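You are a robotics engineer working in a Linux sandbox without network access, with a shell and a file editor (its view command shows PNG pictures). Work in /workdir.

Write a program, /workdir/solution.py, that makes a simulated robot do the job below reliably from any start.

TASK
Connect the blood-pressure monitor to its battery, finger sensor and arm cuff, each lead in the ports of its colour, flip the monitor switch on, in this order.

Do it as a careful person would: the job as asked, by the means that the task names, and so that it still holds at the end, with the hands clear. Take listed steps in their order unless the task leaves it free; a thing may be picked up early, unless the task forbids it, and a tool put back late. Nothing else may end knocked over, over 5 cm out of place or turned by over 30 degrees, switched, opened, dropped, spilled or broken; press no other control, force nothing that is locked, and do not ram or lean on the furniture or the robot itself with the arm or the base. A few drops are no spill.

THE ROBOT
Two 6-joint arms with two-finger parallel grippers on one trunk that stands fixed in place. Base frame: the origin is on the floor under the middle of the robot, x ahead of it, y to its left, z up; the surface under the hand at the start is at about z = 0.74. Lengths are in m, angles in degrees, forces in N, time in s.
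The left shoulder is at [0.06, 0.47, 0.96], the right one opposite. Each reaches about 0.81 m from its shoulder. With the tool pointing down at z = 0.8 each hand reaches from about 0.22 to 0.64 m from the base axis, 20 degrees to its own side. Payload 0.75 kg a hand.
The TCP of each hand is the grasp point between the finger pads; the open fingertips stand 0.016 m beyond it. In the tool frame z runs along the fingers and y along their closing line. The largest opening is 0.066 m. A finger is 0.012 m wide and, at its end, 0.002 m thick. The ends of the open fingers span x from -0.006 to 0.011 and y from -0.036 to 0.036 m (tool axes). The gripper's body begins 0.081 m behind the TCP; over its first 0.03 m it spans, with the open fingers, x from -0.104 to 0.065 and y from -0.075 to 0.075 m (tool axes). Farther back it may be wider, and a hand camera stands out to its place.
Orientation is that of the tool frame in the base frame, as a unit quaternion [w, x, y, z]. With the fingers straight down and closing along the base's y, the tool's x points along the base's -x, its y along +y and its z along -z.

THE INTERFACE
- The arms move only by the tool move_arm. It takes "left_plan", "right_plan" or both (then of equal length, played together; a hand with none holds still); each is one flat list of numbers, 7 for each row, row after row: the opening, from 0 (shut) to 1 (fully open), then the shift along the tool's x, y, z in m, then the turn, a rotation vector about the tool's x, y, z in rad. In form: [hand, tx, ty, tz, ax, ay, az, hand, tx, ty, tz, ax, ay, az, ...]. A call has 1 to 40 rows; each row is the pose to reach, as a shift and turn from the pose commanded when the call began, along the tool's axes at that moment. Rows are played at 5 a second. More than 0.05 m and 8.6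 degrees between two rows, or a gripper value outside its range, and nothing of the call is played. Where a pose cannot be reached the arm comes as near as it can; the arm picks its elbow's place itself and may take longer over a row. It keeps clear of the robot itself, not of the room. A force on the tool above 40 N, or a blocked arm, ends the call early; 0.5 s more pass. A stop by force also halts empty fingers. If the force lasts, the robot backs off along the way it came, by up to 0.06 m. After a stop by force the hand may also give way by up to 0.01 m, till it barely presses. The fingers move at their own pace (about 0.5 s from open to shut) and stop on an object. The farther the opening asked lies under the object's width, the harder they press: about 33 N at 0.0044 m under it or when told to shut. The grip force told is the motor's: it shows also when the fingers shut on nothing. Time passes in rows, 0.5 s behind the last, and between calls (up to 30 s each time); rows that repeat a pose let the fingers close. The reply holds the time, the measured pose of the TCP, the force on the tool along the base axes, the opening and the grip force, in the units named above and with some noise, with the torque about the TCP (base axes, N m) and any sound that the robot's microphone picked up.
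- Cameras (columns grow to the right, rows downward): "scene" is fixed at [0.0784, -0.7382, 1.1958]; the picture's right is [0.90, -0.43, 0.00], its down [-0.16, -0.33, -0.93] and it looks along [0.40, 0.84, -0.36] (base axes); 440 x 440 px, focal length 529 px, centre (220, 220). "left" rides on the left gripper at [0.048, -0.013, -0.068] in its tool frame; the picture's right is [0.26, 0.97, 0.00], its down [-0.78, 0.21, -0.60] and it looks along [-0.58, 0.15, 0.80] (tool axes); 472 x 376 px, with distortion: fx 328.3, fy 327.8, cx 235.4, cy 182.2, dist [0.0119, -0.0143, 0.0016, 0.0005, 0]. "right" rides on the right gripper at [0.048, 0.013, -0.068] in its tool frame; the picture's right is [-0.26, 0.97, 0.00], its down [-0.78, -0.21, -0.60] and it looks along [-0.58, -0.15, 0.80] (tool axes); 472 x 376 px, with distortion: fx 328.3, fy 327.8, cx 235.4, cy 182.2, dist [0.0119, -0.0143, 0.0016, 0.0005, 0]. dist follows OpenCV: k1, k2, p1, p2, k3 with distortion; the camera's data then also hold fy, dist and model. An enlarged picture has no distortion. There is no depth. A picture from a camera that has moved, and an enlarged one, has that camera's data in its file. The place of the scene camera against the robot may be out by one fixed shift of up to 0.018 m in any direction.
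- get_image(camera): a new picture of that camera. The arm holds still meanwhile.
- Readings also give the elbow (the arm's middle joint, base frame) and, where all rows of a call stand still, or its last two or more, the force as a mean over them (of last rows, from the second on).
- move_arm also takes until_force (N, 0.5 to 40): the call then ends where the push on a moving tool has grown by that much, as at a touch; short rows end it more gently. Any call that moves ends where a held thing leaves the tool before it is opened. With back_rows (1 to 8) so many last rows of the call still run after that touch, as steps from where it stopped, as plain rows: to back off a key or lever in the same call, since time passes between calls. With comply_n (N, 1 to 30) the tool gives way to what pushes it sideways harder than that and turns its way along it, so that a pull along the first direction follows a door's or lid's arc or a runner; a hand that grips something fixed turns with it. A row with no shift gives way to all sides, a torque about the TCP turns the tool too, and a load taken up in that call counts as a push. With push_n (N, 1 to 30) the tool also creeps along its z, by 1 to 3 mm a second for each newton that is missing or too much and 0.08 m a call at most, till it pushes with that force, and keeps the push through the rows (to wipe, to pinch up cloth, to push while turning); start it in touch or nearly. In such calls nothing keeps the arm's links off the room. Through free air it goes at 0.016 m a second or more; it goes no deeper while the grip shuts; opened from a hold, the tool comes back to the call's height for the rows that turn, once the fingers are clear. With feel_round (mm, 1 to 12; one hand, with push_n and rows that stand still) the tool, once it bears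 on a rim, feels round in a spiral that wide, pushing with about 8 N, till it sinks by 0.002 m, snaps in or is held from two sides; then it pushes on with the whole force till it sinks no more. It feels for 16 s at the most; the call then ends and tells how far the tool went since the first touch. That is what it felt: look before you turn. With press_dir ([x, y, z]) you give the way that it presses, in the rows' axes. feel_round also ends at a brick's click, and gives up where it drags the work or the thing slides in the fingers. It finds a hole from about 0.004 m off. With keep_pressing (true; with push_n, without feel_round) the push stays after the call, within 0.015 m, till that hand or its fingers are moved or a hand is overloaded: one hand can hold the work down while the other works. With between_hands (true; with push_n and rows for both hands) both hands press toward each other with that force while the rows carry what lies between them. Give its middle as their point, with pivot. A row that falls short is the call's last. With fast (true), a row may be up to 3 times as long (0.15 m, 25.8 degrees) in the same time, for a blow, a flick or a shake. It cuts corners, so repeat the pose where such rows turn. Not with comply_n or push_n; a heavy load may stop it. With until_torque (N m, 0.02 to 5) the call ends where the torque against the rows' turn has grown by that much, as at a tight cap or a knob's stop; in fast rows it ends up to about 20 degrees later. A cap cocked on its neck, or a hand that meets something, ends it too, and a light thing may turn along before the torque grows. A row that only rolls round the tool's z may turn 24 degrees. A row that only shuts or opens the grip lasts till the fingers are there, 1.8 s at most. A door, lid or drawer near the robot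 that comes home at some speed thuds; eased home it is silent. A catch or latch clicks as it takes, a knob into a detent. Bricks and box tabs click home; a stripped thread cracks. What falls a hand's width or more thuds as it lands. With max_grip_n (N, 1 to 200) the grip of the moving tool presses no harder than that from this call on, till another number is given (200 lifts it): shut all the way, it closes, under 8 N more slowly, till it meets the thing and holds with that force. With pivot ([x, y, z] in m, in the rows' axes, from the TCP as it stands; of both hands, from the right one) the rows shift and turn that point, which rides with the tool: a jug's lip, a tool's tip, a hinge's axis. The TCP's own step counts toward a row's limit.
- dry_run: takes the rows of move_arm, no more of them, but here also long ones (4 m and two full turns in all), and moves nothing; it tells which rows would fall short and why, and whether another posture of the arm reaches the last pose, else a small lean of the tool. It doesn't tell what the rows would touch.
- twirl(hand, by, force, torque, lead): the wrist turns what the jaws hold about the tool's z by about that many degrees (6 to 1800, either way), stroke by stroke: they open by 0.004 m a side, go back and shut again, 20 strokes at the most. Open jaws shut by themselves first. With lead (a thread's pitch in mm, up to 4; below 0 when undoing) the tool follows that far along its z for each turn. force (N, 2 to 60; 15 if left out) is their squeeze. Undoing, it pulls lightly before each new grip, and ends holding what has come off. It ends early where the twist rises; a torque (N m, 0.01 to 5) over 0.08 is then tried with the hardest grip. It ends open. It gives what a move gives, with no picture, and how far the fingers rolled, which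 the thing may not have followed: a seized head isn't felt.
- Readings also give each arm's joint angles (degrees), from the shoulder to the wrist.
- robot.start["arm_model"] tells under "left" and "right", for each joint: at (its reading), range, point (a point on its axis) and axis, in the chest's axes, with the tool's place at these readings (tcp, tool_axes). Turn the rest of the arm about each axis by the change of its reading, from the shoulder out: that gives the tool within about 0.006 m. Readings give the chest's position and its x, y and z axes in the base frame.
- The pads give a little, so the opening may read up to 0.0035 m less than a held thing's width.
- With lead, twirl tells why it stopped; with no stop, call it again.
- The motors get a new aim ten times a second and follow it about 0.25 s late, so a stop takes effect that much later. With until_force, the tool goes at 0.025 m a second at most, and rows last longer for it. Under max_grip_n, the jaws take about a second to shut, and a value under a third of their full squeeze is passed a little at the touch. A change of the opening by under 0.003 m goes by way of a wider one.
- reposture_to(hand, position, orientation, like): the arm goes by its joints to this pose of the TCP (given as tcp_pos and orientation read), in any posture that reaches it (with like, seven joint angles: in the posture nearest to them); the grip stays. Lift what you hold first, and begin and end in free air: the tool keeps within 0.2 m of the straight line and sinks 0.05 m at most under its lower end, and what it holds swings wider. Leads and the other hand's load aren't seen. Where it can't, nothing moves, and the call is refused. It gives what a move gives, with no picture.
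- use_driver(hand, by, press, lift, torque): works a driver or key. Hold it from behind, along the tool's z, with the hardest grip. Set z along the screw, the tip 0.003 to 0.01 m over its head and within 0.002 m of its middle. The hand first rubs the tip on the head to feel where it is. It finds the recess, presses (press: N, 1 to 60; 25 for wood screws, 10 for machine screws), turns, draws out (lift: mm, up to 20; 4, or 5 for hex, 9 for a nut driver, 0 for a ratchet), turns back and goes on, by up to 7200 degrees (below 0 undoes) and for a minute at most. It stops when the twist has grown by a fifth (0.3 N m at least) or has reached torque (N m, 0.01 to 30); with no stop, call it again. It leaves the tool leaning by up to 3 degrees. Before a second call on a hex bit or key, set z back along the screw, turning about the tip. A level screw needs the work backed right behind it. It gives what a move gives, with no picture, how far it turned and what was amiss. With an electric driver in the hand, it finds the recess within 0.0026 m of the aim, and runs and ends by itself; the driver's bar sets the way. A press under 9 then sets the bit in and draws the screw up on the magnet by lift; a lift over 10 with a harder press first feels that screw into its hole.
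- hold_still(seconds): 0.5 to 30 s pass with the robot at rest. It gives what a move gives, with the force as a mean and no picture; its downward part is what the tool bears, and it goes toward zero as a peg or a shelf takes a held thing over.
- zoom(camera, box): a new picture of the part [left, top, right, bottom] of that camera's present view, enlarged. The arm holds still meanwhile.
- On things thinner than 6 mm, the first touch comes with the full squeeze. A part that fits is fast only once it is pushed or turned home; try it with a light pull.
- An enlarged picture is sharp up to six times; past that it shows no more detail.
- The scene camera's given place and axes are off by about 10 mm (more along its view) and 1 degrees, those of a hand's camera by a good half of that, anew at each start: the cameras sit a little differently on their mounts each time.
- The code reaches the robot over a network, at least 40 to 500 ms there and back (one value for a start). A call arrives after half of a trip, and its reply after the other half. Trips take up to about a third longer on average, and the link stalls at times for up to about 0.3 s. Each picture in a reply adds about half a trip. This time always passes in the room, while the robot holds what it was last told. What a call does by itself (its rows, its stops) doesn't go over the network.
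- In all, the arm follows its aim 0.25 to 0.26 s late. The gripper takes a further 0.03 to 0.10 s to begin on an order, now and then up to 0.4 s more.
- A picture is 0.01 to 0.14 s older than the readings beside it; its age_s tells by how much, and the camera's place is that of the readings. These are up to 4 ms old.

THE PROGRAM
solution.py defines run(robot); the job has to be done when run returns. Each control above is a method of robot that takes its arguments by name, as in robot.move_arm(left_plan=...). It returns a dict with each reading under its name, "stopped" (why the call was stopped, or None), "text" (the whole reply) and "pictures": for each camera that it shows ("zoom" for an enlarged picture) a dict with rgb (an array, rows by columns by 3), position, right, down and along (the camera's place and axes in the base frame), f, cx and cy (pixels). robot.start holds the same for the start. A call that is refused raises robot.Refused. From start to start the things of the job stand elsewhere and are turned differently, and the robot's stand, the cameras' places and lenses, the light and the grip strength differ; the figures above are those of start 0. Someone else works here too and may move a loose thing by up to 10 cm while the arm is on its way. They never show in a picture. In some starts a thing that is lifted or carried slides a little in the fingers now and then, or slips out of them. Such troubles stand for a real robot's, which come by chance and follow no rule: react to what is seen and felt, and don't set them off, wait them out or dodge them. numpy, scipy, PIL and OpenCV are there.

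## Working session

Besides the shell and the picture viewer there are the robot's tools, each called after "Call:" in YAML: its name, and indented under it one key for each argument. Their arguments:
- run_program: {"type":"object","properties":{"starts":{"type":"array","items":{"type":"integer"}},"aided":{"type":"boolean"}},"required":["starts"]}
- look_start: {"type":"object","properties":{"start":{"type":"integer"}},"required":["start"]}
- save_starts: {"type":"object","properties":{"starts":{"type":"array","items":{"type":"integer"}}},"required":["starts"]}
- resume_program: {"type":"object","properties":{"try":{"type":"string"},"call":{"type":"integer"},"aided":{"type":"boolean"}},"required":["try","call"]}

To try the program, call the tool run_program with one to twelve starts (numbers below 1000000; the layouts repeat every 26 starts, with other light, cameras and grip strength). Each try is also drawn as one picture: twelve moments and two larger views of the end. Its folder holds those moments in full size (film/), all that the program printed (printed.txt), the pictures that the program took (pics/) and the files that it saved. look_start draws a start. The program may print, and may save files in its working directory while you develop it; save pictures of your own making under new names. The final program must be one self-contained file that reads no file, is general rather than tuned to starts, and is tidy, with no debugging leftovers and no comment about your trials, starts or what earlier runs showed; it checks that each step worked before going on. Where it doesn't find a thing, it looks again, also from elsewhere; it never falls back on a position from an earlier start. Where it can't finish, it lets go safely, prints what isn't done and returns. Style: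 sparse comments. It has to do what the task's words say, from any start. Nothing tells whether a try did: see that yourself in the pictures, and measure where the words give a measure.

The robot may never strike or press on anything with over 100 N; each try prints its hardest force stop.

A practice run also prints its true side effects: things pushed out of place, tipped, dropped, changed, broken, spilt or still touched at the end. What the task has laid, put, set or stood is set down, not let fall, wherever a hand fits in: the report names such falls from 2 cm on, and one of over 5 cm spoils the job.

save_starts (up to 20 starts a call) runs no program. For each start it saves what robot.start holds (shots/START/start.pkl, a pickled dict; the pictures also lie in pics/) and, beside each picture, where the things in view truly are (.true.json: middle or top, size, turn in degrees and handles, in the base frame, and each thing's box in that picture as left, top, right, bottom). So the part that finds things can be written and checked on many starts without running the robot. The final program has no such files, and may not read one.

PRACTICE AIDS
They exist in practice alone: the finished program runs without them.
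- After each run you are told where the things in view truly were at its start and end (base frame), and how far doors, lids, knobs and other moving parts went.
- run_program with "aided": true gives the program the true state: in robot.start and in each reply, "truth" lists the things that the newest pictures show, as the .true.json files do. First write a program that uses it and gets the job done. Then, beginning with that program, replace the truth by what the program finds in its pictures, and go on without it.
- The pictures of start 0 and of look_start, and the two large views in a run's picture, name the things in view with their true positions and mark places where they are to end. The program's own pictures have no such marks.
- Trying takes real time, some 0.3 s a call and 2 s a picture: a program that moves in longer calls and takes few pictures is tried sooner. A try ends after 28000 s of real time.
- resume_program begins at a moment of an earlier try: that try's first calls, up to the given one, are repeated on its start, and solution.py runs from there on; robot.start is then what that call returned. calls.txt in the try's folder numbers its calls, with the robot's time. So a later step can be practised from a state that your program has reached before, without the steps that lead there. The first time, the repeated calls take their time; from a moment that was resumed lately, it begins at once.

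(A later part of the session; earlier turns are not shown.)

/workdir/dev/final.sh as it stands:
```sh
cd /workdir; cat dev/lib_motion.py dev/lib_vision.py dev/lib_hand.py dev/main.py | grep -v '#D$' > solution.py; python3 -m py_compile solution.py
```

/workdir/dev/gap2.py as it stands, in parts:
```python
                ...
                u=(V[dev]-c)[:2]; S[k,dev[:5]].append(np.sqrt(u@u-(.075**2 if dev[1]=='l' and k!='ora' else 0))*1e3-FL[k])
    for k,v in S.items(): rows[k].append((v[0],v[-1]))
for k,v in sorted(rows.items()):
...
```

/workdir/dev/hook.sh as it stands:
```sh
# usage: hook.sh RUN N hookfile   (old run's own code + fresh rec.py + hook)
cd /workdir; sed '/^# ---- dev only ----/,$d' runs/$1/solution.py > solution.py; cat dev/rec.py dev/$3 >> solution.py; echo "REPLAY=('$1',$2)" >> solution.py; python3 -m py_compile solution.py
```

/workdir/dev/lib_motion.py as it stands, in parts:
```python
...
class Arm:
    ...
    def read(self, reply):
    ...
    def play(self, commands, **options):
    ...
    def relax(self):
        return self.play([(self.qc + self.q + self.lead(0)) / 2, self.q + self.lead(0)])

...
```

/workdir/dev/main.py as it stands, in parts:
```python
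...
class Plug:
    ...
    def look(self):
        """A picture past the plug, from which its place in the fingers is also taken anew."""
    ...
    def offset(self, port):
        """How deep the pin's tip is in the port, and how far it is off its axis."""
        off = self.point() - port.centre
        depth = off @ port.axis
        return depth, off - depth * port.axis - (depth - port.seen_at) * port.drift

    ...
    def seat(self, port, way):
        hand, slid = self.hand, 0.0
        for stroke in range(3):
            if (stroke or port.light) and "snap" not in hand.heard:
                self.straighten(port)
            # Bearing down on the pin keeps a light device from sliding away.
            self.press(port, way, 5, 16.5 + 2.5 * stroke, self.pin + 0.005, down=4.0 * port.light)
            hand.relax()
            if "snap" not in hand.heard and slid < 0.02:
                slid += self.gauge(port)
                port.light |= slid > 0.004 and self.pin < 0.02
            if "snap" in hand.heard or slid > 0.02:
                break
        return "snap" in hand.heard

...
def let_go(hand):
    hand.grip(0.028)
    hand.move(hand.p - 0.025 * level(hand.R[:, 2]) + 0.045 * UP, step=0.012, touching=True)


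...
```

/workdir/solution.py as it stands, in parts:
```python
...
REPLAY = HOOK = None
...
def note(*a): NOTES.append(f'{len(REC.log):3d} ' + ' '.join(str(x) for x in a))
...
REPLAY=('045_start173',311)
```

```bash
cd /workdir/dev; sed -i 's/    for k,v in S.items(): rows\[k\].append((v\[0\],v\[-1\]))/    for k,v in S.items(): v=[x for x in v if x<3.5]; rows[k].append((v[0],v[-1]))/; s/ or min(r.get(.left_finger_gap.,1),r.get(.right_finger_gap.,1))<.02: continue/: continue/' gap2.py; python3 gap2.py "04[45]*"
```

```text
('bla', 'batte') 24 first mean 0.64 max 2.3 | last mean 0.68 max 2.3 | later change max 1.0
('bla', 'blood') 24 first mean 0.19 max 1.3 | last mean 0.35 max 1.3 | later change max 1.9
('blu', 'blood') 24 first mean 0.16 max 1.7 | last mean 0.36 max 3.0 | later change max 1.9
('blu', 'finge') 24 first mean 0.41 max 1.5 | last mean 0.46 max 1.5 | later change max 1.1
('ora', 'arm c') 24 first mean 0.55 max 1.5 | last mean 0.55 max 1.5 | later change max 0.0
('ora', 'blood') 24 first mean 0.27 max 1.2 | last mean 0.27 max 1.3 | later change max 0.1
```

```bash
cd /workdir/dev; python3 - <<'E'
s=open('main.py').read()
a='''down=4.0 * port.light)
            hand.relax()
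'''
assert s.count(a)==1
s=s.replace(a,'''down=4.0 * port.light)
            # The snap comes a little before the plug is flush, so the push is kept up for a moment.
            hand.play([hand.qc] * 2)
            hand.relax()
''')
open('main.py','w').write(s)
E
cat > hz.py <<'E'
def HOOK(n):
    plug,port,way=n['Plug'],n['Port'],n['way']; hand=plug.hand
    hand.play([hand.qc]*2); print('held',round(plug.offset(port)[0]*1e3,1)); hand.relax(); print('relaxed',round(plug.offset(port)[0]*1e3,1)); let_go(hand)
    hand.look(); print([t['centre'] for t in REC.truth if t['name']=='blue plug'])
E
sh hook.sh 045_start173 311 hz.py
```

```text
(no output)
```

Call:
resume_program:
  try: "045_start173"
  call: 311
  aided: true

```text
start 173: the program ran to its end; ended at 391 s after 5 calls; force stops 0; side effects: none; picture: runs/049_start173/film.png
truly, at the start (base frame, m): orange lead middle [0.321, 0.015, 0.743]; orange plug middle [0.462, 0.035, 0.747], turned -94.0 degrees; orange plug middle [0.458, -0.025, 0.747], turned -94.0 degrees; black lead middle [0.262, 0.184, 0.743]; black plug middle [0.388, 0.225, 0.747], turned -85.0 degrees; black plug middle [0.393, 0.166, 0.747], turned -85.0 degrees; blue lead middle [0.32, -0.244, 0.743]; blue plug middle [0.44, -0.183, 0.746], turned -76.0 degrees; blue plug middle [0.454, -0.241, 0.746], turned -76.0 degrees; monitor switch middle [0.552, -0.016, 0.915], turned to -10.0 degrees (shut -10.0, open 10.0); blood-pressure monitor middle [0.588, 0.065, 0.843], turned -94.0 degrees; battery pack middle [0.558, 0.282, 0.808], turned -92.0 degrees; finger sensor middle [0.586, -0.126, 0.798], turned -93.0 degrees; arm cuff middle [0.581, -0.287, 0.854], turned -103.0 degrees
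truly, at the end (base frame, m): orange lead middle [0.276, 0.022, 0.743]; orange plug middle [0.421, 0.078, 0.747], turned -82.0 degrees; orange plug middle [0.411, -0.048, 0.748], turned -102.0 degrees; black lead middle [0.369, 0.215, 0.759]; black plug middle [0.478, 0.284, 0.785], turned -90.0 degrees; black plug middle [0.515, 0.146, 0.785], turned -94.0 degrees; blue lead middle [0.348, -0.074, 0.754]; blue plug middle [0.506, -0.003, 0.785], turned -95.0 degrees; blue plug middle [0.431, -0.225, 0.747], turned -130.0 degrees; monitor switch middle [0.552, -0.016, 0.915], turned to -10.0 degrees (shut -10.0, open 10.0); blood-pressure monitor middle [0.588, 0.066, 0.843], turned -94.0 degrees; finger sensor middle [0.586, -0.126, 0.798], turned -93.0 degrees; arm cuff middle [0.581, -0.287, 0.854], turned -103.0 degrees; battery pack middle [0.558, 0.282, 0.808], turned -92.0 degrees; float dome middle [0.425, 0.46, 0.757], turned 90.0 degrees; control knob middle [0.335, 0.515, 0.749], turned 90.0 degrees
truly, parts that move: monitor switch turns from -10 (shut) to 10 (open) degrees: -10 at the start, -10 to -10 on the way, -10 at the end
held 12.9
relaxed 12.7
[[0.506, -0.003, 0.785], [0.431, -0.225, 0.747]]
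```

```bash
cd /workdir; sh dev/final.sh; cp solution.py dev/final_v12.py; diff dev/final_v11.py solution.py; grep -c "REPLAY\|note(" solution.py
```

```text
1116a1117,1118
>             # The snap comes a little before the plug is flush, so the push is kept up for a moment.
>             hand.play([hand.qc] * 2)
0
```

Call:
run_program:
  starts: [212,213,214,215,216,217,218,219,220,221,222,223]
  aided: false

```text
start 212: the program ran to its end; ended at 597 s after 511 calls; force stops 0; side effects: none; picture: runs/050_start212/film.png
truly, at the start (base frame, m): orange lead middle [0.275, 0.111, 0.744]; orange plug middle [0.416, 0.09, 0.747], turned -110.0 degrees; orange plug middle [0.395, 0.034, 0.747], turned -111.0 degrees; black lead middle [0.285, 0.198, 0.744]; black plug middle [0.404, 0.257, 0.747], turned -77.0 degrees; black plug middle [0.417, 0.2, 0.747], turned -78.0 degrees; blue lead middle [0.268, -0.131, 0.743]; blue plug middle [0.399, -0.162, 0.746], turned -116.0 degrees; blue plug middle [0.373, -0.216, 0.746], turned -116.0 degrees; monitor switch middle [0.545, -0.016, 0.915], turned to -10.0 degrees (shut -10.0, open 10.0); blood-pressure monitor middle [0.577, 0.068, 0.843], turned -91.0 degrees; battery pack middle [0.572, 0.292, 0.808], turned -77.0 degrees; finger sensor middle [0.594, -0.114, 0.798], turned -89.0 degrees; arm cuff middle [0.59, -0.278, 0.854], turned -92.0 degrees; float dome middle [0.425, 0.46, 0.757], turned 90.0 degrees
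truly, at the end (base frame, m): orange lead middle [0.408, -0.082, 0.766]; orange plug middle [0.508, 0.07, 0.785], turned -91.0 degrees; orange plug middle [0.521, -0.275, 0.785], turned -92.0 degrees; black lead middle [0.392, 0.149, 0.763]; black plug middle [0.495, 0.273, 0.785], turned -76.0 degrees; black plug middle [0.499, 0.145, 0.785], turned -90.0 degrees; blue lead middle [0.378, -0.075, 0.761]; blue plug middle [0.499, -0.005, 0.785], turned -90.0 degrees; blue plug middle [0.519, -0.115, 0.785], turned -89.0 degrees; monitor switch middle [0.546, -0.017, 0.915], turned to 10.0 degrees (shut -10.0, open 10.0); arm cuff middle [0.59, -0.278, 0.854], turned -92.0 degrees; float dome middle [0.425, 0.46, 0.757], turned 90.0 degrees; battery pack middle [0.572, 0.291, 0.808], turned -76.0 degrees; blood-pressure monitor middle [0.577, 0.068, 0.843], turned -91.0 degrees; control knob middle [0.335, 0.515, 0.749], turned 90.0 degrees; finger sensor middle [0.596, -0.114, 0.798], turned -90.0 degrees
truly, parts that move: monitor switch turns from -10 (shut) to 10 (open) degrees: -10 at the start, -10 to 10 on the way, 10 at the end

start 213: the program ran to its end; ended at 709 s after 499 calls; force stops 0; side effects: none; picture: runs/050_start213/film.png
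truly, at the start (base frame, m): orange lead middle [0.318, 0.064, 0.744]; orange plug middle [0.454, 0.022, 0.747], turned -119.0 degrees; orange plug middle [0.425, -0.031, 0.747], turned -119.0 degrees; black lead middle [0.296, 0.157, 0.744]; black plug middle [0.417, 0.211, 0.747], turned -78.0 degrees; black plug middle [0.429, 0.154, 0.747], turned -81.0 degrees; blue lead middle [0.298, -0.148, 0.743]; blue plug middle [0.431, -0.169, 0.746], turned -112.0 degrees; blue plug middle [0.408, -0.225, 0.746], turned -112.0 degrees; monitor switch middle [0.57, -0.014, 0.915], turned to -10.0 degrees (shut -10.0, open 10.0); blood-pressure monitor middle [0.6, 0.07, 0.843], turned -90.0 degrees; battery pack middle [0.577, 0.277, 0.808], turned -86.0 degrees; finger sensor middle [0.554, -0.131, 0.798], turned -95.0 degrees; float dome middle [0.425, 0.46, 0.757], turned 90.0 degrees; arm cuff middle [0.584, -0.28, 0.854], turned -88.0 degrees
truly, at the end (base frame, m): orange lead middle [0.417, -0.089, 0.771]; orange plug middle [0.531, 0.07, 0.785], turned -90.0 degrees; orange plug middle [0.515, -0.282, 0.785], turned -88.0 degrees; black lead middle [0.407, 0.146, 0.762]; black plug middle [0.498, 0.271, 0.785], turned -84.0 degrees; black plug middle [0.521, 0.144, 0.785], turned -88.0 degrees; blue lead middle [0.371, -0.051, 0.761]; blue plug middle [0.524, -0.005, 0.785], turned -90.0 degrees; blue plug middle [0.477, -0.124, 0.785], turned -95.0 degrees; monitor switch middle [0.571, -0.016, 0.915], turned to 10.0 degrees (shut -10.0, open 10.0); arm cuff middle [0.584, -0.28, 0.854], turned -88.0 degrees; float dome middle [0.425, 0.46, 0.757], turned 90.0 degrees; finger sensor middle [0.554, -0.131, 0.798], turned -95.0 degrees; battery pack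 middle [0.577, 0.277, 0.808], turned -86.0 degrees; control knob middle [0.335, 0.515, 0.749], turned 90.0 degrees; blood-pressure monitor middle [0.601, 0.07, 0.843], turned -90.0 degrees
truly, parts that move: monitor switch turns from -10 (shut) to 10 (open) degrees: -10 at the start, -10 to 10 on the way, 10 at the end

start 214: the program ran to its end; ended at 576 s after 516 calls; force stops 0; side effects: none; picture: runs/050_start214/film.png
truly, at the start (base frame, m): orange lead middle [0.279, 0.009, 0.744]; orange plug middle [0.419, 0.04, 0.747], turned -86.0 degrees; orange plug middle [0.418, -0.019, 0.747], turned -92.0 degrees; black lead middle [0.287, 0.118, 0.744]; black plug middle [0.398, 0.188, 0.747], turned -67.0 degrees; black plug middle [0.421, 0.132, 0.747], turned -71.0 degrees; blue lead middle [0.317, -0.25, 0.743]; blue plug middle [0.412, -0.155, 0.746], turned -58.0 degrees; blue plug middle [0.444, -0.206, 0.746], turned -58.0 degrees; monitor switch middle [0.56, -0.005, 0.915], turned to -10.0 degrees (shut -10.0, open 10.0); blood-pressure monitor middle [0.585, 0.081, 0.843], turned -87.0 degrees; battery pack middle [0.592, 0.292, 0.808], turned -80.0 degrees; finger sensor middle [0.577, -0.112, 0.798], turned -93.0 degrees; float dome middle [0.425, 0.46, 0.757], turned 90.0 degrees; arm cuff middle [0.593, -0.275, 0.854], turned -94.0 degrees
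truly, at the end (base frame, m): orange lead middle [0.413, -0.079, 0.762]; orange plug middle [0.516, 0.077, 0.785], turned -86.0 degrees; orange plug middle [0.524, -0.27, 0.785], turned -94.0 degrees; black lead middle [0.403, 0.153, 0.759]; blue lead middle [0.377, -0.054, 0.759]; blue plug middle [0.512, 0.001, 0.785], turned -87.0 degrees; blue plug middle [0.501, -0.108, 0.785], turned -94.0 degrees; monitor switch middle [0.56, -0.006, 0.915], turned to 10.0 degrees (shut -10.0, open 10.0); arm cuff middle [0.593, -0.275, 0.854], turned -94.0 degrees; battery pack middle [0.592, 0.292, 0.808], turned -80.0 degrees; blood-pressure monitor middle [0.585, 0.081, 0.843], turned -87.0 degrees; finger sensor middle [0.578, -0.112, 0.798], turned -93.0 degrees; air filter middle [0.425, 0.6, 0.75], turned -90.0 degrees
truly, parts that move: monitor switch turns from -10 (shut) to 10 (open) degrees: -10 at the start, -10 to 10 on the way, 10 at the end

start 215: the program ran to its end; ended at 540 s after 488 calls; force stops 0; side effects: none; picture: runs/050_start215/film.png
truly, at the start (base frame, m): orange lead middle [0.329, 0.009, 0.743]; orange plug middle [0.467, -0.028, 0.747], turned -117.0 degrees; orange plug middle [0.439, -0.081, 0.747], turned -117.0 degrees; black lead middle [0.332, 0.256, 0.743]; black plug middle [0.46, 0.222, 0.747], turned -118.0 degrees; black plug middle [0.432, 0.169, 0.747], turned -118.0 degrees; blue lead middle [0.285, -0.154, 0.743]; blue plug middle [0.419, -0.157, 0.746], turned -104.0 degrees; blue plug middle [0.405, -0.215, 0.746], turned -104.0 degrees; monitor switch middle [0.57, -0.014, 0.915], turned to -10.0 degrees (shut -10.0, open 10.0); blood-pressure monitor middle [0.6, 0.07, 0.843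], turned -90.0 degrees; arm cuff middle [0.579, -0.277, 0.854], turned -101.0 degrees; battery pack middle [0.6, 0.28, 0.808], turned -90.0 degrees; finger sensor middle [0.6, -0.125, 0.798], turned -90.0 degrees; float dome middle [0.425, 0.46, 0.757], turned 90.0 degrees
truly, at the end (base frame, m): orange lead middle [0.404, -0.088, 0.76]; orange plug middle [0.531, 0.07, 0.785], turned -89.0 degrees; orange plug middle [0.511, -0.264, 0.785], turned -100.0 degrees; black lead middle [0.392, 0.216, 0.759]; black plug middle [0.52, 0.145, 0.785], turned -89.0 degrees; blue lead middle [0.393, -0.068, 0.76]; blue plug middle [0.523, -0.005, 0.785], turned -90.0 degrees; blue plug middle [0.522, -0.125, 0.785], turned -90.0 degrees; monitor switch middle [0.57, -0.016, 0.915], turned to 10.0 degrees (shut -10.0, open 10.0); arm cuff middle [0.579, -0.277, 0.854], turned -101.0 degrees; control knob middle [0.335, 0.515, 0.749], turned 90.0 degrees; battery pack middle [0.6, 0.28, 0.808], turned -90.0 degrees; finger sensor middle [0.6, -0.125, 0.798], turned -90.0 degrees; blood-pressure monitor middle [0.6, 0.07, 0.843], turned -90.0 degrees; control knob middle [0.335, 0.59, 0.749], turned 90.0 degrees
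truly, parts that move: monitor switch turns from -10 (shut) to 10 (open) degrees: -10 at the start, -10 to 10 on the way, 10 at the end

start 216: the program ran to its end; ended at 579 s after 498 calls; force stops 0; side effects: none; picture: runs/050_start216/film.png
truly, at the start (base frame, m): orange lead middle [0.28, -0.005, 0.744]; orange plug middle [0.391, 0.084, 0.747], turned -61.0 degrees; orange plug middle [0.419, 0.031, 0.747], turned -66.0 degrees; black lead middle [0.312, 0.238, 0.743]; black plug middle [0.439, 0.277, 0.747], turned -86.0 degrees; black plug middle [0.443, 0.217, 0.747], turned -86.0 degrees; blue lead middle [0.314, -0.135, 0.743]; blue plug middle [0.448, -0.138, 0.746], turned -104.0 degrees; blue plug middle [0.434, -0.196, 0.746], turned -104.0 degrees; monitor switch middle [0.57, -0.014, 0.915], turned to -10.0 degrees (shut -10.0, open 10.0); blood-pressure monitor middle [0.6, 0.07, 0.843], turned -90.0 degrees; arm cuff middle [0.575, -0.278, 0.854], turned -85.0 degrees; battery pack middle [0.584, 0.294, 0.808], turned -75.0 degrees; finger sensor middle [0.6, -0.125, 0.798], turned -90.0 degrees
truly, at the end (base frame, m): orange lead middle [0.409, -0.104, 0.761]; orange plug middle [0.531, 0.07, 0.785], turned -90.0 degrees; orange plug middle [0.505, -0.284, 0.785], turned -86.0 degrees; black lead middle [0.387, 0.197, 0.759]; black plug middle [0.508, 0.272, 0.785], turned -73.0 degrees; black plug middle [0.521, 0.145, 0.785], turned -90.0 degrees; blue lead middle [0.393, -0.07, 0.76]; blue plug middle [0.523, -0.005, 0.785], turned -90.0 degrees; blue plug middle [0.522, -0.125, 0.785], turned -90.0 degrees; monitor switch middle [0.57, -0.016, 0.915], turned to 10.0 degrees (shut -10.0, open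 10.0); arm cuff middle [0.575, -0.278, 0.854], turned -85.0 degrees; float dome middle [0.425, 0.46, 0.757], turned 90.0 degrees; battery pack middle [0.584, 0.294, 0.808], turned -75.0 degrees; control knob middle [0.335, 0.515, 0.749], turned 90.0 degrees; finger sensor middle [0.6, -0.125, 0.798], turned -90.0 degrees; blood-pressure monitor middle [0.6, 0.07, 0.843], turned -90.0 degrees
truly, parts that move: monitor switch turns from -10 (shut) to 10 (open) degrees: -10 at the start, -10 to 10 on the way, 10 at the end

start 217: the program ran to its end; ended at 638 s after 502 calls; force stops 2, the hardest at 40 N; side effects: none; picture: runs/050_start217/film.png
truly, at the start (base frame, m): orange lead middle [0.283, 0.099, 0.744]; orange plug middle [0.419, 0.052, 0.748], turned -122.0 degrees; orange plug middle [0.386, 0.001, 0.747], turned -121.0 degrees; black lead middle [0.294, 0.13, 0.744]; black plug middle [0.409, 0.19, 0.747], turned -78.0 degrees; black plug middle [0.429, 0.133, 0.747], turned -74.0 degrees; blue lead middle [0.321, -0.278, 0.743]; blue plug middle [0.435, -0.207, 0.746], turned -71.0 degrees; blue plug middle [0.455, -0.263, 0.746], turned -71.0 degrees; monitor switch middle [0.558, -0.019, 0.915], turned to -10.0 degrees (shut -10.0, open 10.0); blood-pressure monitor middle [0.583, 0.067, 0.843], turned -86.0 degrees; finger sensor middle [0.527, -0.122, 0.798], turned -86.0 degrees; arm cuff middle [0.575, -0.28, 0.854], turned -97.0 degrees
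truly, at the end (base frame, m): orange lead middle [0.402, -0.078, 0.769]; orange plug middle [0.514, 0.063, 0.785], turned -86.0 degrees; orange plug middle [0.506, -0.271, 0.785], turned -98.0 degrees; black lead middle [0.402, 0.157, 0.76]; black plug middle [0.521, 0.28, 0.785], turned -89.0 degrees; black plug middle [0.499, 0.137, 0.785], turned -86.0 degrees; blue lead middle [0.354, -0.063, 0.759]; blue plug middle [0.511, -0.012, 0.785], turned -86.0 degrees; blue plug middle [0.451, -0.127, 0.785], turned -86.0 degrees; monitor switch middle [0.559, -0.02, 0.915], turned to 10.0 degrees (shut -10.0, open 10.0); finger sensor middle [0.528, -0.121, 0.798], turned -86.0 degrees; arm cuff middle [0.575, -0.28, 0.854], turned -97.0 degrees; float dome middle [0.425, 0.46, 0.757], turned 90.0 degrees; battery pack middle [0.6, 0.28, 0.808], turned -90.0 degrees; control knob middle [0.335, 0.515, 0.749], turned 90.0 degrees; blood-pressure monitor middle [0.583, 0.067, 0.843], turned -86.0 degrees
truly, parts that move: monitor switch turns from -10 (shut) to 10 (open) degrees: -10 at the start, -10 to 10 on the way, 10 at the end

start 218: the program ran to its end; ended at 729 s after 569 calls; force stops 0; side effects: none; picture: runs/050_start218/film.png
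truly, at the start (base frame, m): orange lead middle [0.318, 0.038, 0.743]; orange plug middle [0.46, 0.025, 0.747], turned -107.0 degrees; orange plug middle [0.442, -0.032, 0.747], turned -107.0 degrees; black lead middle [0.289, 0.187, 0.743]; black plug middle [0.402, 0.255, 0.747], turned -72.0 degrees; black plug middle [0.421, 0.198, 0.747], turned -72.0 degrees; blue lead middle [0.29, -0.233, 0.743]; blue plug middle [0.425, -0.231, 0.746], turned -102.0 degrees; blue plug middle [0.413, -0.29, 0.746], turned -102.0 degrees; monitor switch middle [0.562, -0.022, 0.915], turned to -10.0 degrees (shut -10.0, open 10.0); finger sensor middle [0.577, -0.119, 0.798], turned -88.0 degrees; arm cuff middle [0.576, -0.279, 0.854], turned -102.0 degrees; blood-pressure monitor middle [0.59, 0.063, 0.843], turned -89.0 degrees; battery pack middle [0.572, 0.261, 0.808], turned -96.0 degrees
truly, at the end (base frame, m): orange lead middle [0.395, -0.093, 0.76]; orange plug middle [0.521, 0.062, 0.785], turned -89.0 degrees; orange plug middle [0.509, -0.265, 0.785], turned -102.0 degrees; black lead middle [0.374, 0.207, 0.759]; black plug middle [0.493, 0.269, 0.785], turned -95.0 degrees; black plug middle [0.51, 0.137, 0.785], turned -89.0 degrees; blue lead middle [0.377, -0.07, 0.761]; blue plug middle [0.514, -0.013, 0.785], turned -89.0 degrees; blue plug middle [0.5, -0.121, 0.785], turned -89.0 degrees; monitor switch middle [0.562, -0.023, 0.915], turned to 10.0 degrees (shut -10.0, open 10.0); arm cuff middle [0.576, -0.279, 0.854], turned -102.0 degrees; battery pack middle [0.572, 0.261, 0.808], turned -95.0 degrees; float dome middle [0.425, 0.46, 0.757], turned 90.0 degrees; control knob middle [0.335, 0.515, 0.749], turned 90.0 degrees; finger sensor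 middle [0.577, -0.119, 0.798], turned -88.0 degrees; blood-pressure monitor middle [0.59, 0.063, 0.843], turned -89.0 degrees
truly, parts that move: monitor switch turns from -10 (shut) to 10 (open) degrees: -10 at the start, -10 to 10 on the way, 10 at the end

start 219: the program ran to its end; ended at 621 s after 526 calls; force stops 0; side effects: none; picture: runs/050_start219/film.png
truly, at the start (base frame, m): orange lead middle [0.295, -0.027, 0.743]; orange plug middle [0.417, 0.047, 0.747], turned -71.0 degrees; orange plug middle [0.436, -0.01, 0.747], turned -71.0 degrees; black lead middle [0.335, 0.158, 0.743]; black plug middle [0.467, 0.167, 0.747], turned -99.0 degrees; black plug middle [0.457, 0.108, 0.747], turned -99.0 degrees; blue lead middle [0.302, -0.208, 0.743]; blue plug middle [0.437, -0.2, 0.746], turned -99.0 degrees; blue plug middle [0.427, -0.259, 0.746], turned -99.0 degrees; monitor switch middle [0.563, -0.007, 0.915], turned to -10.0 degrees (shut -10.0, open 10.0); blood-pressure monitor middle [0.593, 0.078, 0.843], turned -90.0 degrees; finger sensor middle [0.567, -0.112, 0.798], turned -84.0 degrees; arm cuff middle [0.586, -0.271, 0.854], turned -94.0 degrees; battery pack middle [0.563, 0.284, 0.808], turned -99.0 degrees; float dome middle [0.425, 0.46, 0.757], turned 90.0 degrees
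truly, at the end (base frame, m): orange lead middle [0.405, -0.091, 0.764]; orange plug middle [0.523, 0.078, 0.785], turned -90.0 degrees; orange plug middle [0.517, -0.266, 0.785], turned -93.0 degrees; black lead middle [0.373, 0.23, 0.759]; black plug middle [0.484, 0.296, 0.785], turned -99.0 degrees; black plug middle [0.514, 0.153, 0.785], turned -90.0 degrees; blue lead middle [0.373, -0.06, 0.76]; blue plug middle [0.516, 0.003, 0.785], turned -90.0 degrees; blue plug middle [0.489, -0.12, 0.785], turned -85.0 degrees; monitor switch middle [0.563, -0.008, 0.915], turned to 10.0 degrees (shut -10.0, open 10.0); battery pack middle [0.563, 0.284, 0.808], turned -99.0 degrees; arm cuff middle [0.586, -0.271, 0.854], turned -94.0 degrees; float dome middle [0.425, 0.46, 0.757], turned 90.0 degrees; finger sensor middle [0.567, -0.112, 0.798], turned -84.0 degrees; control knob middle [0.335, 0.515, 0.749], turned 90.0 degrees; blood-pressure monitor middle [0.593, 0.078, 0.843], turned -90.0 degrees
truly, parts that move: monitor switch turns from -10 (shut) to 10 (open) degrees: -10 at the start, -10 to 10 on the way, 10 at the end

start 220: the program ran to its end; ended at 668 s after 523 calls; force stops 0; side effects: none; picture: runs/050_start220/film.png
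truly, at the start (base frame, m): orange lead middle [0.308, -0.015, 0.743]; orange plug middle [0.43, 0.059, 0.747], turned -71.0 degrees; orange plug middle [0.449, 0.002, 0.747], turned -71.0 degrees; black lead middle [0.295, 0.13, 0.743]; black plug middle [0.423, 0.165, 0.747], turned -88.0 degrees; black plug middle [0.425, 0.105, 0.747], turned -88.0 degrees; blue lead middle [0.31, -0.203, 0.743]; blue plug middle [0.426, -0.135, 0.746], turned -73.0 degrees; blue plug middle [0.444, -0.192, 0.746], turned -73.0 degrees; monitor switch middle [0.57, -0.014, 0.915], turned to -10.0 degrees (shut -10.0, open 10.0); arm cuff middle [0.577, -0.287, 0.854], turned -97.0 degrees; finger sensor middle [0.573, -0.119, 0.798], turned -96.0 degrees; blood-pressure monitor middle [0.6, 0.07, 0.843], turned -90.0 degrees; battery pack middle [0.585, 0.277, 0.808], turned -85.0 degrees
truly, at the end (base frame, m): orange lead middle [0.405, -0.096, 0.765]; orange plug middle [0.531, 0.07, 0.785], turned -90.0 degrees; orange plug middle [0.508, -0.279, 0.785], turned -97.0 degrees; black lead middle [0.386, 0.195, 0.759]; black plug middle [0.506, 0.27, 0.785], turned -85.0 degrees; black plug middle [0.521, 0.145, 0.785], turned -90.0 degrees; blue lead middle [0.38, -0.049, 0.76]; blue plug middle [0.523, -0.005, 0.785], turned -90.0 degrees; blue plug middle [0.495, -0.11, 0.785], turned -96.0 degrees; monitor switch middle [0.57, -0.016, 0.915], turned to 10.0 degrees (shut -10.0, open 10.0); arm cuff middle [0.577, -0.287, 0.854], turned -97.0 degrees; battery pack middle [0.585, 0.277, 0.808], turned -85.0 degrees; finger sensor middle [0.573, -0.119, 0.798], turned -96.0 degrees; blood-pressure monitor middle [0.6, 0.07, 0.843], turned -90.0 degrees; filter cover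 middle [0.52, 0.48, 0.752], turned 90.0 degrees
truly, parts that move: monitor switch turns from -10 (shut) to 10 (open) degrees: -10 at the start, -10 to 10 on the way, 10 at the end

start 221: the program ran to its end; ended at 573 s after 478 calls; force stops 0; side effects: none; picture: runs/050_start221/film.png
truly, at the start (base frame, m): orange lead middle [0.335, 0.116, 0.745]; orange plug middle [0.462, 0.048, 0.747], turned -125.0 degrees; orange plug middle [0.428, 0.013, 0.747], turned -128.0 degrees; black lead middle [0.352, 0.202, 0.743]; black plug middle [0.474, 0.254, 0.747], turned -81.0 degrees; black plug middle [0.484, 0.195, 0.747], turned -82.0 degrees; blue lead middle [0.33, -0.277, 0.743]; blue plug middle [0.428, -0.186, 0.746], turned -60.0 degrees; blue plug middle [0.458, -0.237, 0.746], turned -60.0 degrees; monitor switch middle [0.57, -0.014, 0.915], turned to -10.0 degrees (shut -10.0, open 10.0); arm cuff middle [0.58, -0.272, 0.854], turned -99.0 degrees; finger sensor middle [0.597, -0.114, 0.798], turned -95.0 degrees; blood-pressure monitor middle [0.6, 0.07, 0.843], turned -90.0 degrees
truly, at the end (base frame, m): orange lead middle [0.403, -0.085, 0.76]; orange plug middle [0.531, 0.07, 0.785], turned -90.0 degrees; orange plug middle [0.512, -0.26, 0.785], turned -100.0 degrees; black lead middle [0.384, 0.212, 0.76]; black plug middle [0.504, 0.287, 0.785], turned -85.0 degrees; black plug middle [0.521, 0.145, 0.785], turned -90.0 degrees; blue lead middle [0.392, -0.056, 0.761]; blue plug middle [0.523, -0.005, 0.785], turned -90.0 degrees; blue plug middle [0.52, -0.106, 0.785], turned -96.0 degrees; monitor switch middle [0.57, -0.016, 0.915], turned to 10.0 degrees (shut -10.0, open 10.0); arm cuff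 middle [0.58, -0.272, 0.854], turned -99.0 degrees; battery pack middle [0.583, 0.293, 0.808], turned -86.0 degrees; control knob middle [0.335, 0.515, 0.749], turned 90.0 degrees; finger sensor middle [0.597, -0.114, 0.798], turned -96.0 degrees; blood-pressure monitor middle [0.6, 0.07, 0.843], turned -90.0 degrees; filter cover middle [0.52, 0.48, 0.752], turned 90.0 degrees
truly, parts that move: monitor switch turns from -10 (shut) to 10 (open) degrees: -10 at the start, -10 to 10 on the way, 10 at the end

start 222: the program ran to its end; ended at 597 s after 557 calls; force stops 0; side effects: none; picture: runs/050_start222/film.png
truly, at the start (base frame, m): orange lead middle [0.314, -0.052, 0.743]; orange plug middle [0.413, 0.05, 0.747], turned -56.0 degrees; orange plug middle [0.446, 0.001, 0.747], turned -56.0 degrees; black lead middle [0.344, 0.137, 0.743]; black plug middle [0.449, 0.217, 0.747], turned -65.0 degrees; black plug middle [0.474, 0.163, 0.747], turned -65.0 degrees; blue lead middle [0.291, -0.291, 0.743]; blue plug middle [0.413, -0.235, 0.746], turned -78.0 degrees; blue plug middle [0.426, -0.293, 0.746], turned -78.0 degrees; monitor switch middle [0.564, -0.003, 0.915], turned to -10.0 degrees (shut -10.0, open 10.0); arm cuff middle [0.567, -0.27, 0.854], turned -97.0 degrees; blood-pressure monitor middle [0.589, 0.083, 0.843], turned -87.0 degrees; finger sensor middle [0.59, -0.101, 0.798], turned -92.0 degrees
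truly, at the end (base frame, m): orange lead middle [0.394, -0.085, 0.76]; orange plug middle [0.521, 0.079, 0.785], turned -87.0 degrees; orange plug middle [0.498, -0.262, 0.785], turned -96.0 degrees; black lead middle [0.378, 0.197, 0.76]; black plug middle [0.504, 0.278, 0.785], turned -79.0 degrees; black plug middle [0.505, 0.153, 0.785], turned -86.0 degrees; blue lead middle [0.385, -0.053, 0.76]; blue plug middle [0.517, 0.004, 0.785], turned -87.0 degrees; blue plug middle [0.513, -0.099, 0.785], turned -92.0 degrees; monitor switch middle [0.564, -0.004, 0.915], turned to 10.0 degrees (shut -10.0, open 10.0); arm cuff middle [0.567, -0.27, 0.854], turned -97.0 degrees; float dome middle [0.425, 0.46, 0.757], turned 90.0 degrees; battery pack middle [0.582, 0.292, 0.808], turned -80.0 degrees; blood-pressure monitor middle [0.59, 0.083, 0.843], turned -87.0 degrees; finger sensor middle [0.59, -0.101, 0.798], turned -92.0 degrees; water float middle [0.425, 0.53, 0.752], turned -90.0 degrees
truly, parts that move: monitor switch turns from -10 (shut) to 10 (open) degrees: -10 at the start, -10 to 10 on the way, 10 at the end

start 223: the program ran to its end; ended at 644 s after 539 calls; force stops 1, the hardest at 40 N; side effects: none; picture: runs/050_start223/film.png
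truly, at the start (base frame, m): orange lead middle [0.279, -0.052, 0.745]; orange plug middle [0.394, 0.03, 0.747], turned -67.0 degrees; orange plug middle [0.419, -0.023, 0.747], turned -68.0 degrees; black lead middle [0.283, 0.166, 0.743]; black plug middle [0.396, 0.235, 0.747], turned -72.0 degrees; black plug middle [0.415, 0.178, 0.747], turned -72.0 degrees; blue lead middle [0.321, -0.145, 0.743]; blue plug middle [0.443, -0.203, 0.746], turned -129.0 degrees; blue plug middle [0.405, -0.25, 0.746], turned -129.0 degrees; monitor switch middle [0.57, -0.014, 0.915], turned to -10.0 degrees (shut -10.0, open 10.0); arm cuff middle [0.586, -0.297, 0.854], turned -97.0 degrees; finger sensor middle [0.585, -0.124, 0.798], turned -93.0 degrees; blood-pressure monitor middle [0.6, 0.07, 0.843], turned -90.0 degrees
truly, at the end (base frame, m): orange lead middle [0.413, -0.102, 0.763]; orange plug middle [0.531, 0.07, 0.785], turned -89.0 degrees; orange plug middle [0.518, -0.288, 0.785], turned -98.0 degrees; black lead middle [0.393, 0.206, 0.758]; black plug middle [0.52, 0.279, 0.785], turned -88.0 degrees; black plug middle [0.521, 0.145, 0.785], turned -90.0 degrees; blue lead middle [0.385, -0.062, 0.761]; blue plug middle [0.523, -0.005, 0.785], turned -90.0 degrees; blue plug middle [0.508, -0.119, 0.785], turned -93.0 degrees; monitor switch middle [0.57, -0.016, 0.915], turned to 10.0 degrees (shut -10.0, open 10.0); arm cuff middle [0.586, -0.297, 0.854], turned -97.0 degrees; finger sensor middle [0.585, -0.124, 0.798], turned -93.0 degrees; battery pack middle [0.6, 0.28, 0.808], turned -90.0 degrees; blood-pressure monitor middle [0.6, 0.07, 0.843], turned -90.0 degrees
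truly, parts that move: monitor switch turns from -10 (shut) to 10 (open) degrees: -10 at the start, -10 to 10 on the way, 10 at the end
```

```bash
cd /workdir; cmp solution.py dev/final_v12.py && echo same; for d in runs/050*; do echo -n "$(wc -c < $d/printed.txt) "; done; echo; grep -iv "move_arm$\|zoom$\|get_image$\|reposture_to$" runs/050_start217/calls.txt runs/050_start223/calls.txt | head; for s in 214 215; do ls runs/050_start$s/pics | grep "left.png" | tail -4 | tr '\n' ' '; ls runs/050_start$s/pics | grep "right.png" | tail -4 | tr '\n' ' '; echo; done; cat runs/050_start217/pics/$(ls runs/050_start217/pics | grep zoom.json | head -1) | head -c 700
cd dev; python3 - <<'E'
import cv2,glob,numpy as np
rows=[]
for s in (214,215):
    d=f'/workdir/runs/050_start{s}'
    fs=sorted(glob.glob(d+'/film/*.png'))[-3:]+sorted(glob.glob(d+'/pics/*_left.png'))[-3:]
    ims=[cv2.putText(cv2.resize((255*(cv2.imread(f)/255)**.7).astype(np.uint8),(440,360)),f'{s} '+f.split('/')[-1][:-4],(5,15),0,.5,(0,255,255)) for f in fs]
    rows+=[np.hstack(ims[:3]),np.hstack(ims[3:])]
cv2.imwrite('m.png',np.vstack(rows))
E
```

```text
same
0 0 0 0 0 0 0 0 0 0 0 0 
387_left.png 391_left.png 394_left.png 397_left.png 470_right.png 475_right.png 478_right.png 549_right.png 
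203_left.png 372_left.png 376_left.png 379_left.png 445_right.png 448_right.png 451_right.png 521_right.png 
{"position": [0.3488, 0.1358, 0.8607], "right": [-0.1816, 0.9652, -0.1882], "down": [0.1255, 0.2125, 0.9691], "along": [0.9754, 0.1523, -0.1597], "f": 1384.0, "cx": 414.7, "cy": 634.5, "age_s": 0.038}
```

View /workdir/dev/m.png

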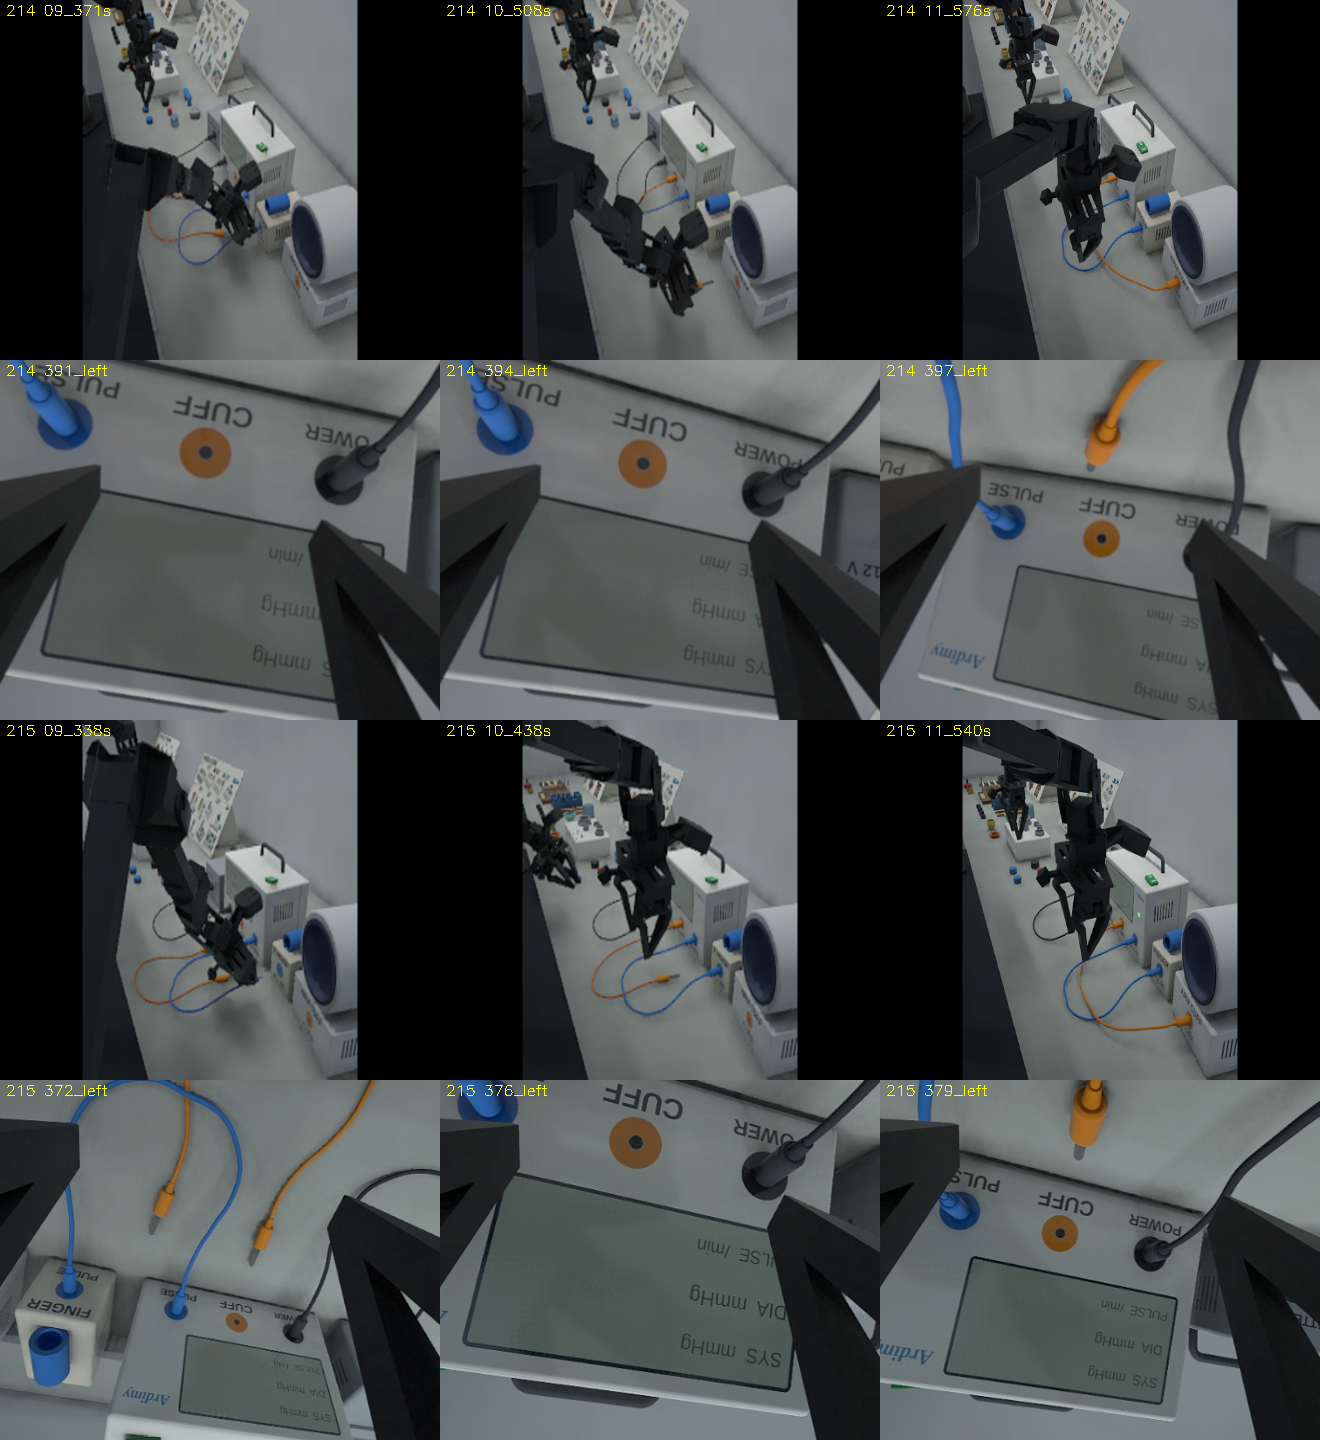

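```bash
cd /workdir && cmp solution.py dev/final_v12.py && echo same && python3 -m py_compile solution.py && wc -l solution.py && grep -n "open(\|truth\|pickle\|imwrite\|np.load\|np.save" solution.py; grep -n "#" solution.py | head -60; ls runs/050_start215 runs/050_start215/film; ls runs/050_start215/pics | grep png | wc -l; cat runs/050_start215/printed.txt
```

```text
same
1598 solution.py
398:# Radius of the body, radius and length of the pin.
555:    # Angle round the axis, place along it and radius: front rim, rear rim, the sleeve's foot and its mouth, then flanks.
1115:            # Bearing down on the pin keeps a light device from sliding away.
1117:            # The snap comes a little before the plug is flush, so the push is kept up for a moment.
1181:        # A lone plug that lies well over to the wrong side may be the lead's other end.
1301:            # A ring where a port was seen before may be partly hidden by now.
1361:            # The work posture reads places differently from the lookout, so only the shift is carried over.
1411:        # First the end that need not pass the other plug, else the one with the shorter way.
1423:            # The long pin would hook the sensor's lead, so it is lifted from the middle of that lead's loop.
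1433:            # The lead has been drawn along by now, so a plug that has to be laid down stays on this side.
1544:        # While the switch is off, its "I" end is the raised one.
runs/050_start215:
calls.txt
film
film.png
pics
printed.txt
solution.py

runs/050_start215/film:
00_0s.png
01_23s.png
02_58s.png
03_80s.png
04_103s.png
05_132s.png
06_175s.png
07_219s.png
08_273s.png
09_338s.png
10_438s.png
11_540s.png
118
```

```bash
cd /workdir && ls runs/050_start215/pics | grep png | tr '\n' ' '; echo; grep -n "" runs/050_start215/calls.txt | sed -n '1,5p'; ls runs | tail -15
```

```text
000_left.png 000_right.png 000_scene.png 003_left.png 004_right.png 007_left.png 011_right.png 013_left.png 016_left.png 019_right.png 022_right.png 025_right.png 028_left.png 033_left.png 035_zoom.png 037_left.png 038_zoom.png 042_zoom.png 045_zoom.png 049_zoom.png 051_zoom.png 054_zoom.png 056_zoom.png 062_zoom.png 067_zoom.png 072_zoom.png 101_left.png 106_left.png 107_zoom.png 109_left.png 110_zoom.png 114_zoom.png 117_zoom.png 120_zoom.png 123_zoom.png 125_zoom.png 127_zoom.png 132_zoom.png 138_zoom.png 142_zoom.png 172_right.png 175_left.png 180_left.png 181_zoom.png 185_zoom.png 189_zoom.png 203_left.png 206_right.png 211_right.png 212_zoom.png 215_zoom.png 218_zoom.png 232_right.png 234_right.png 238_right.png 239_zoom.png 242_right.png 243_zoom.png 246_zoom.png 250_zoom.png 253_zoom.png 258_zoom.png 260_zoom.png 262_zoom.png 267_zoom.png 273_zoom.png 279_zoom.png 302_right.png 307_right.png 308_zoom.png 310_right.png 311_zoom.png 314_zoom.png 317_zoom.png 320_zoom.png 325_zoom.png 327_zoom.png 329_zoom.png 334_zoom.png 338_zoom.png 342_zoom.png 355_zoom.png 357_zoom.png 372_left.png 376_left.png 377_zoom.png 379_left.png 380_zoom.png 383_zoom.png 388_zoom.png 391_zoom.png 393_zoom.png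 395_zoom.png 397_zoom.png 402_zoom.png 406_zoom.png 411_zoom.png 441_right.png 445_right.png 446_zoom.png 448_right.png 449_zoom.png 451_right.png 452_zoom.png 455_zoom.png 459_zoom.png 464_zoom.png 466_zoom.png 469_zoom.png 471_zoom.png 473_zoom.png 478_zoom.png 482_zoom.png 488_zoom.png 521_right.png 523_zoom.png 526_zoom.png 533_zoom.png 
1:1 1.6 s move_arm
2:2 3.1 s move_arm
3:3 3.2 s get_image
4:4 3.4 s get_image
5:5 6.0 s move_arm
047_start211
048_start173
049_start173
050_start212
050_start213
050_start214
050_start215
050_start216
050_start217
050_start218
050_start219
050_start220
050_start221
050_start222
050_start223
```

```bash
cd /workdir && python3 -c "
from PIL import Image, ImageDraw
import os
d='runs/050_start215/'
fs=['pics/072_zoom.png','pics/101_left.png','pics/142_zoom.png','pics/172_right.png','pics/175_left.png','pics/203_left.png','film/05_132s.png','film/06_175s.png','film/07_219s.png','film/08_273s.png','film/10_438s.png','film/11_540s.png']
W,H=480,400
im=Image.new('RGB',(W*4,H*3))
for i,f in enumerate(fs):
    a=Image.open(d+f).convert('RGB'); a.thumbnail((W,H)); ImageDraw.Draw(a).text((4,4),f,fill=(255,0,0)); im.paste(a,((i%4)*W,(i//4)*H))
im.save('dev/chk215.png')
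"
```

```text
(no output)
```

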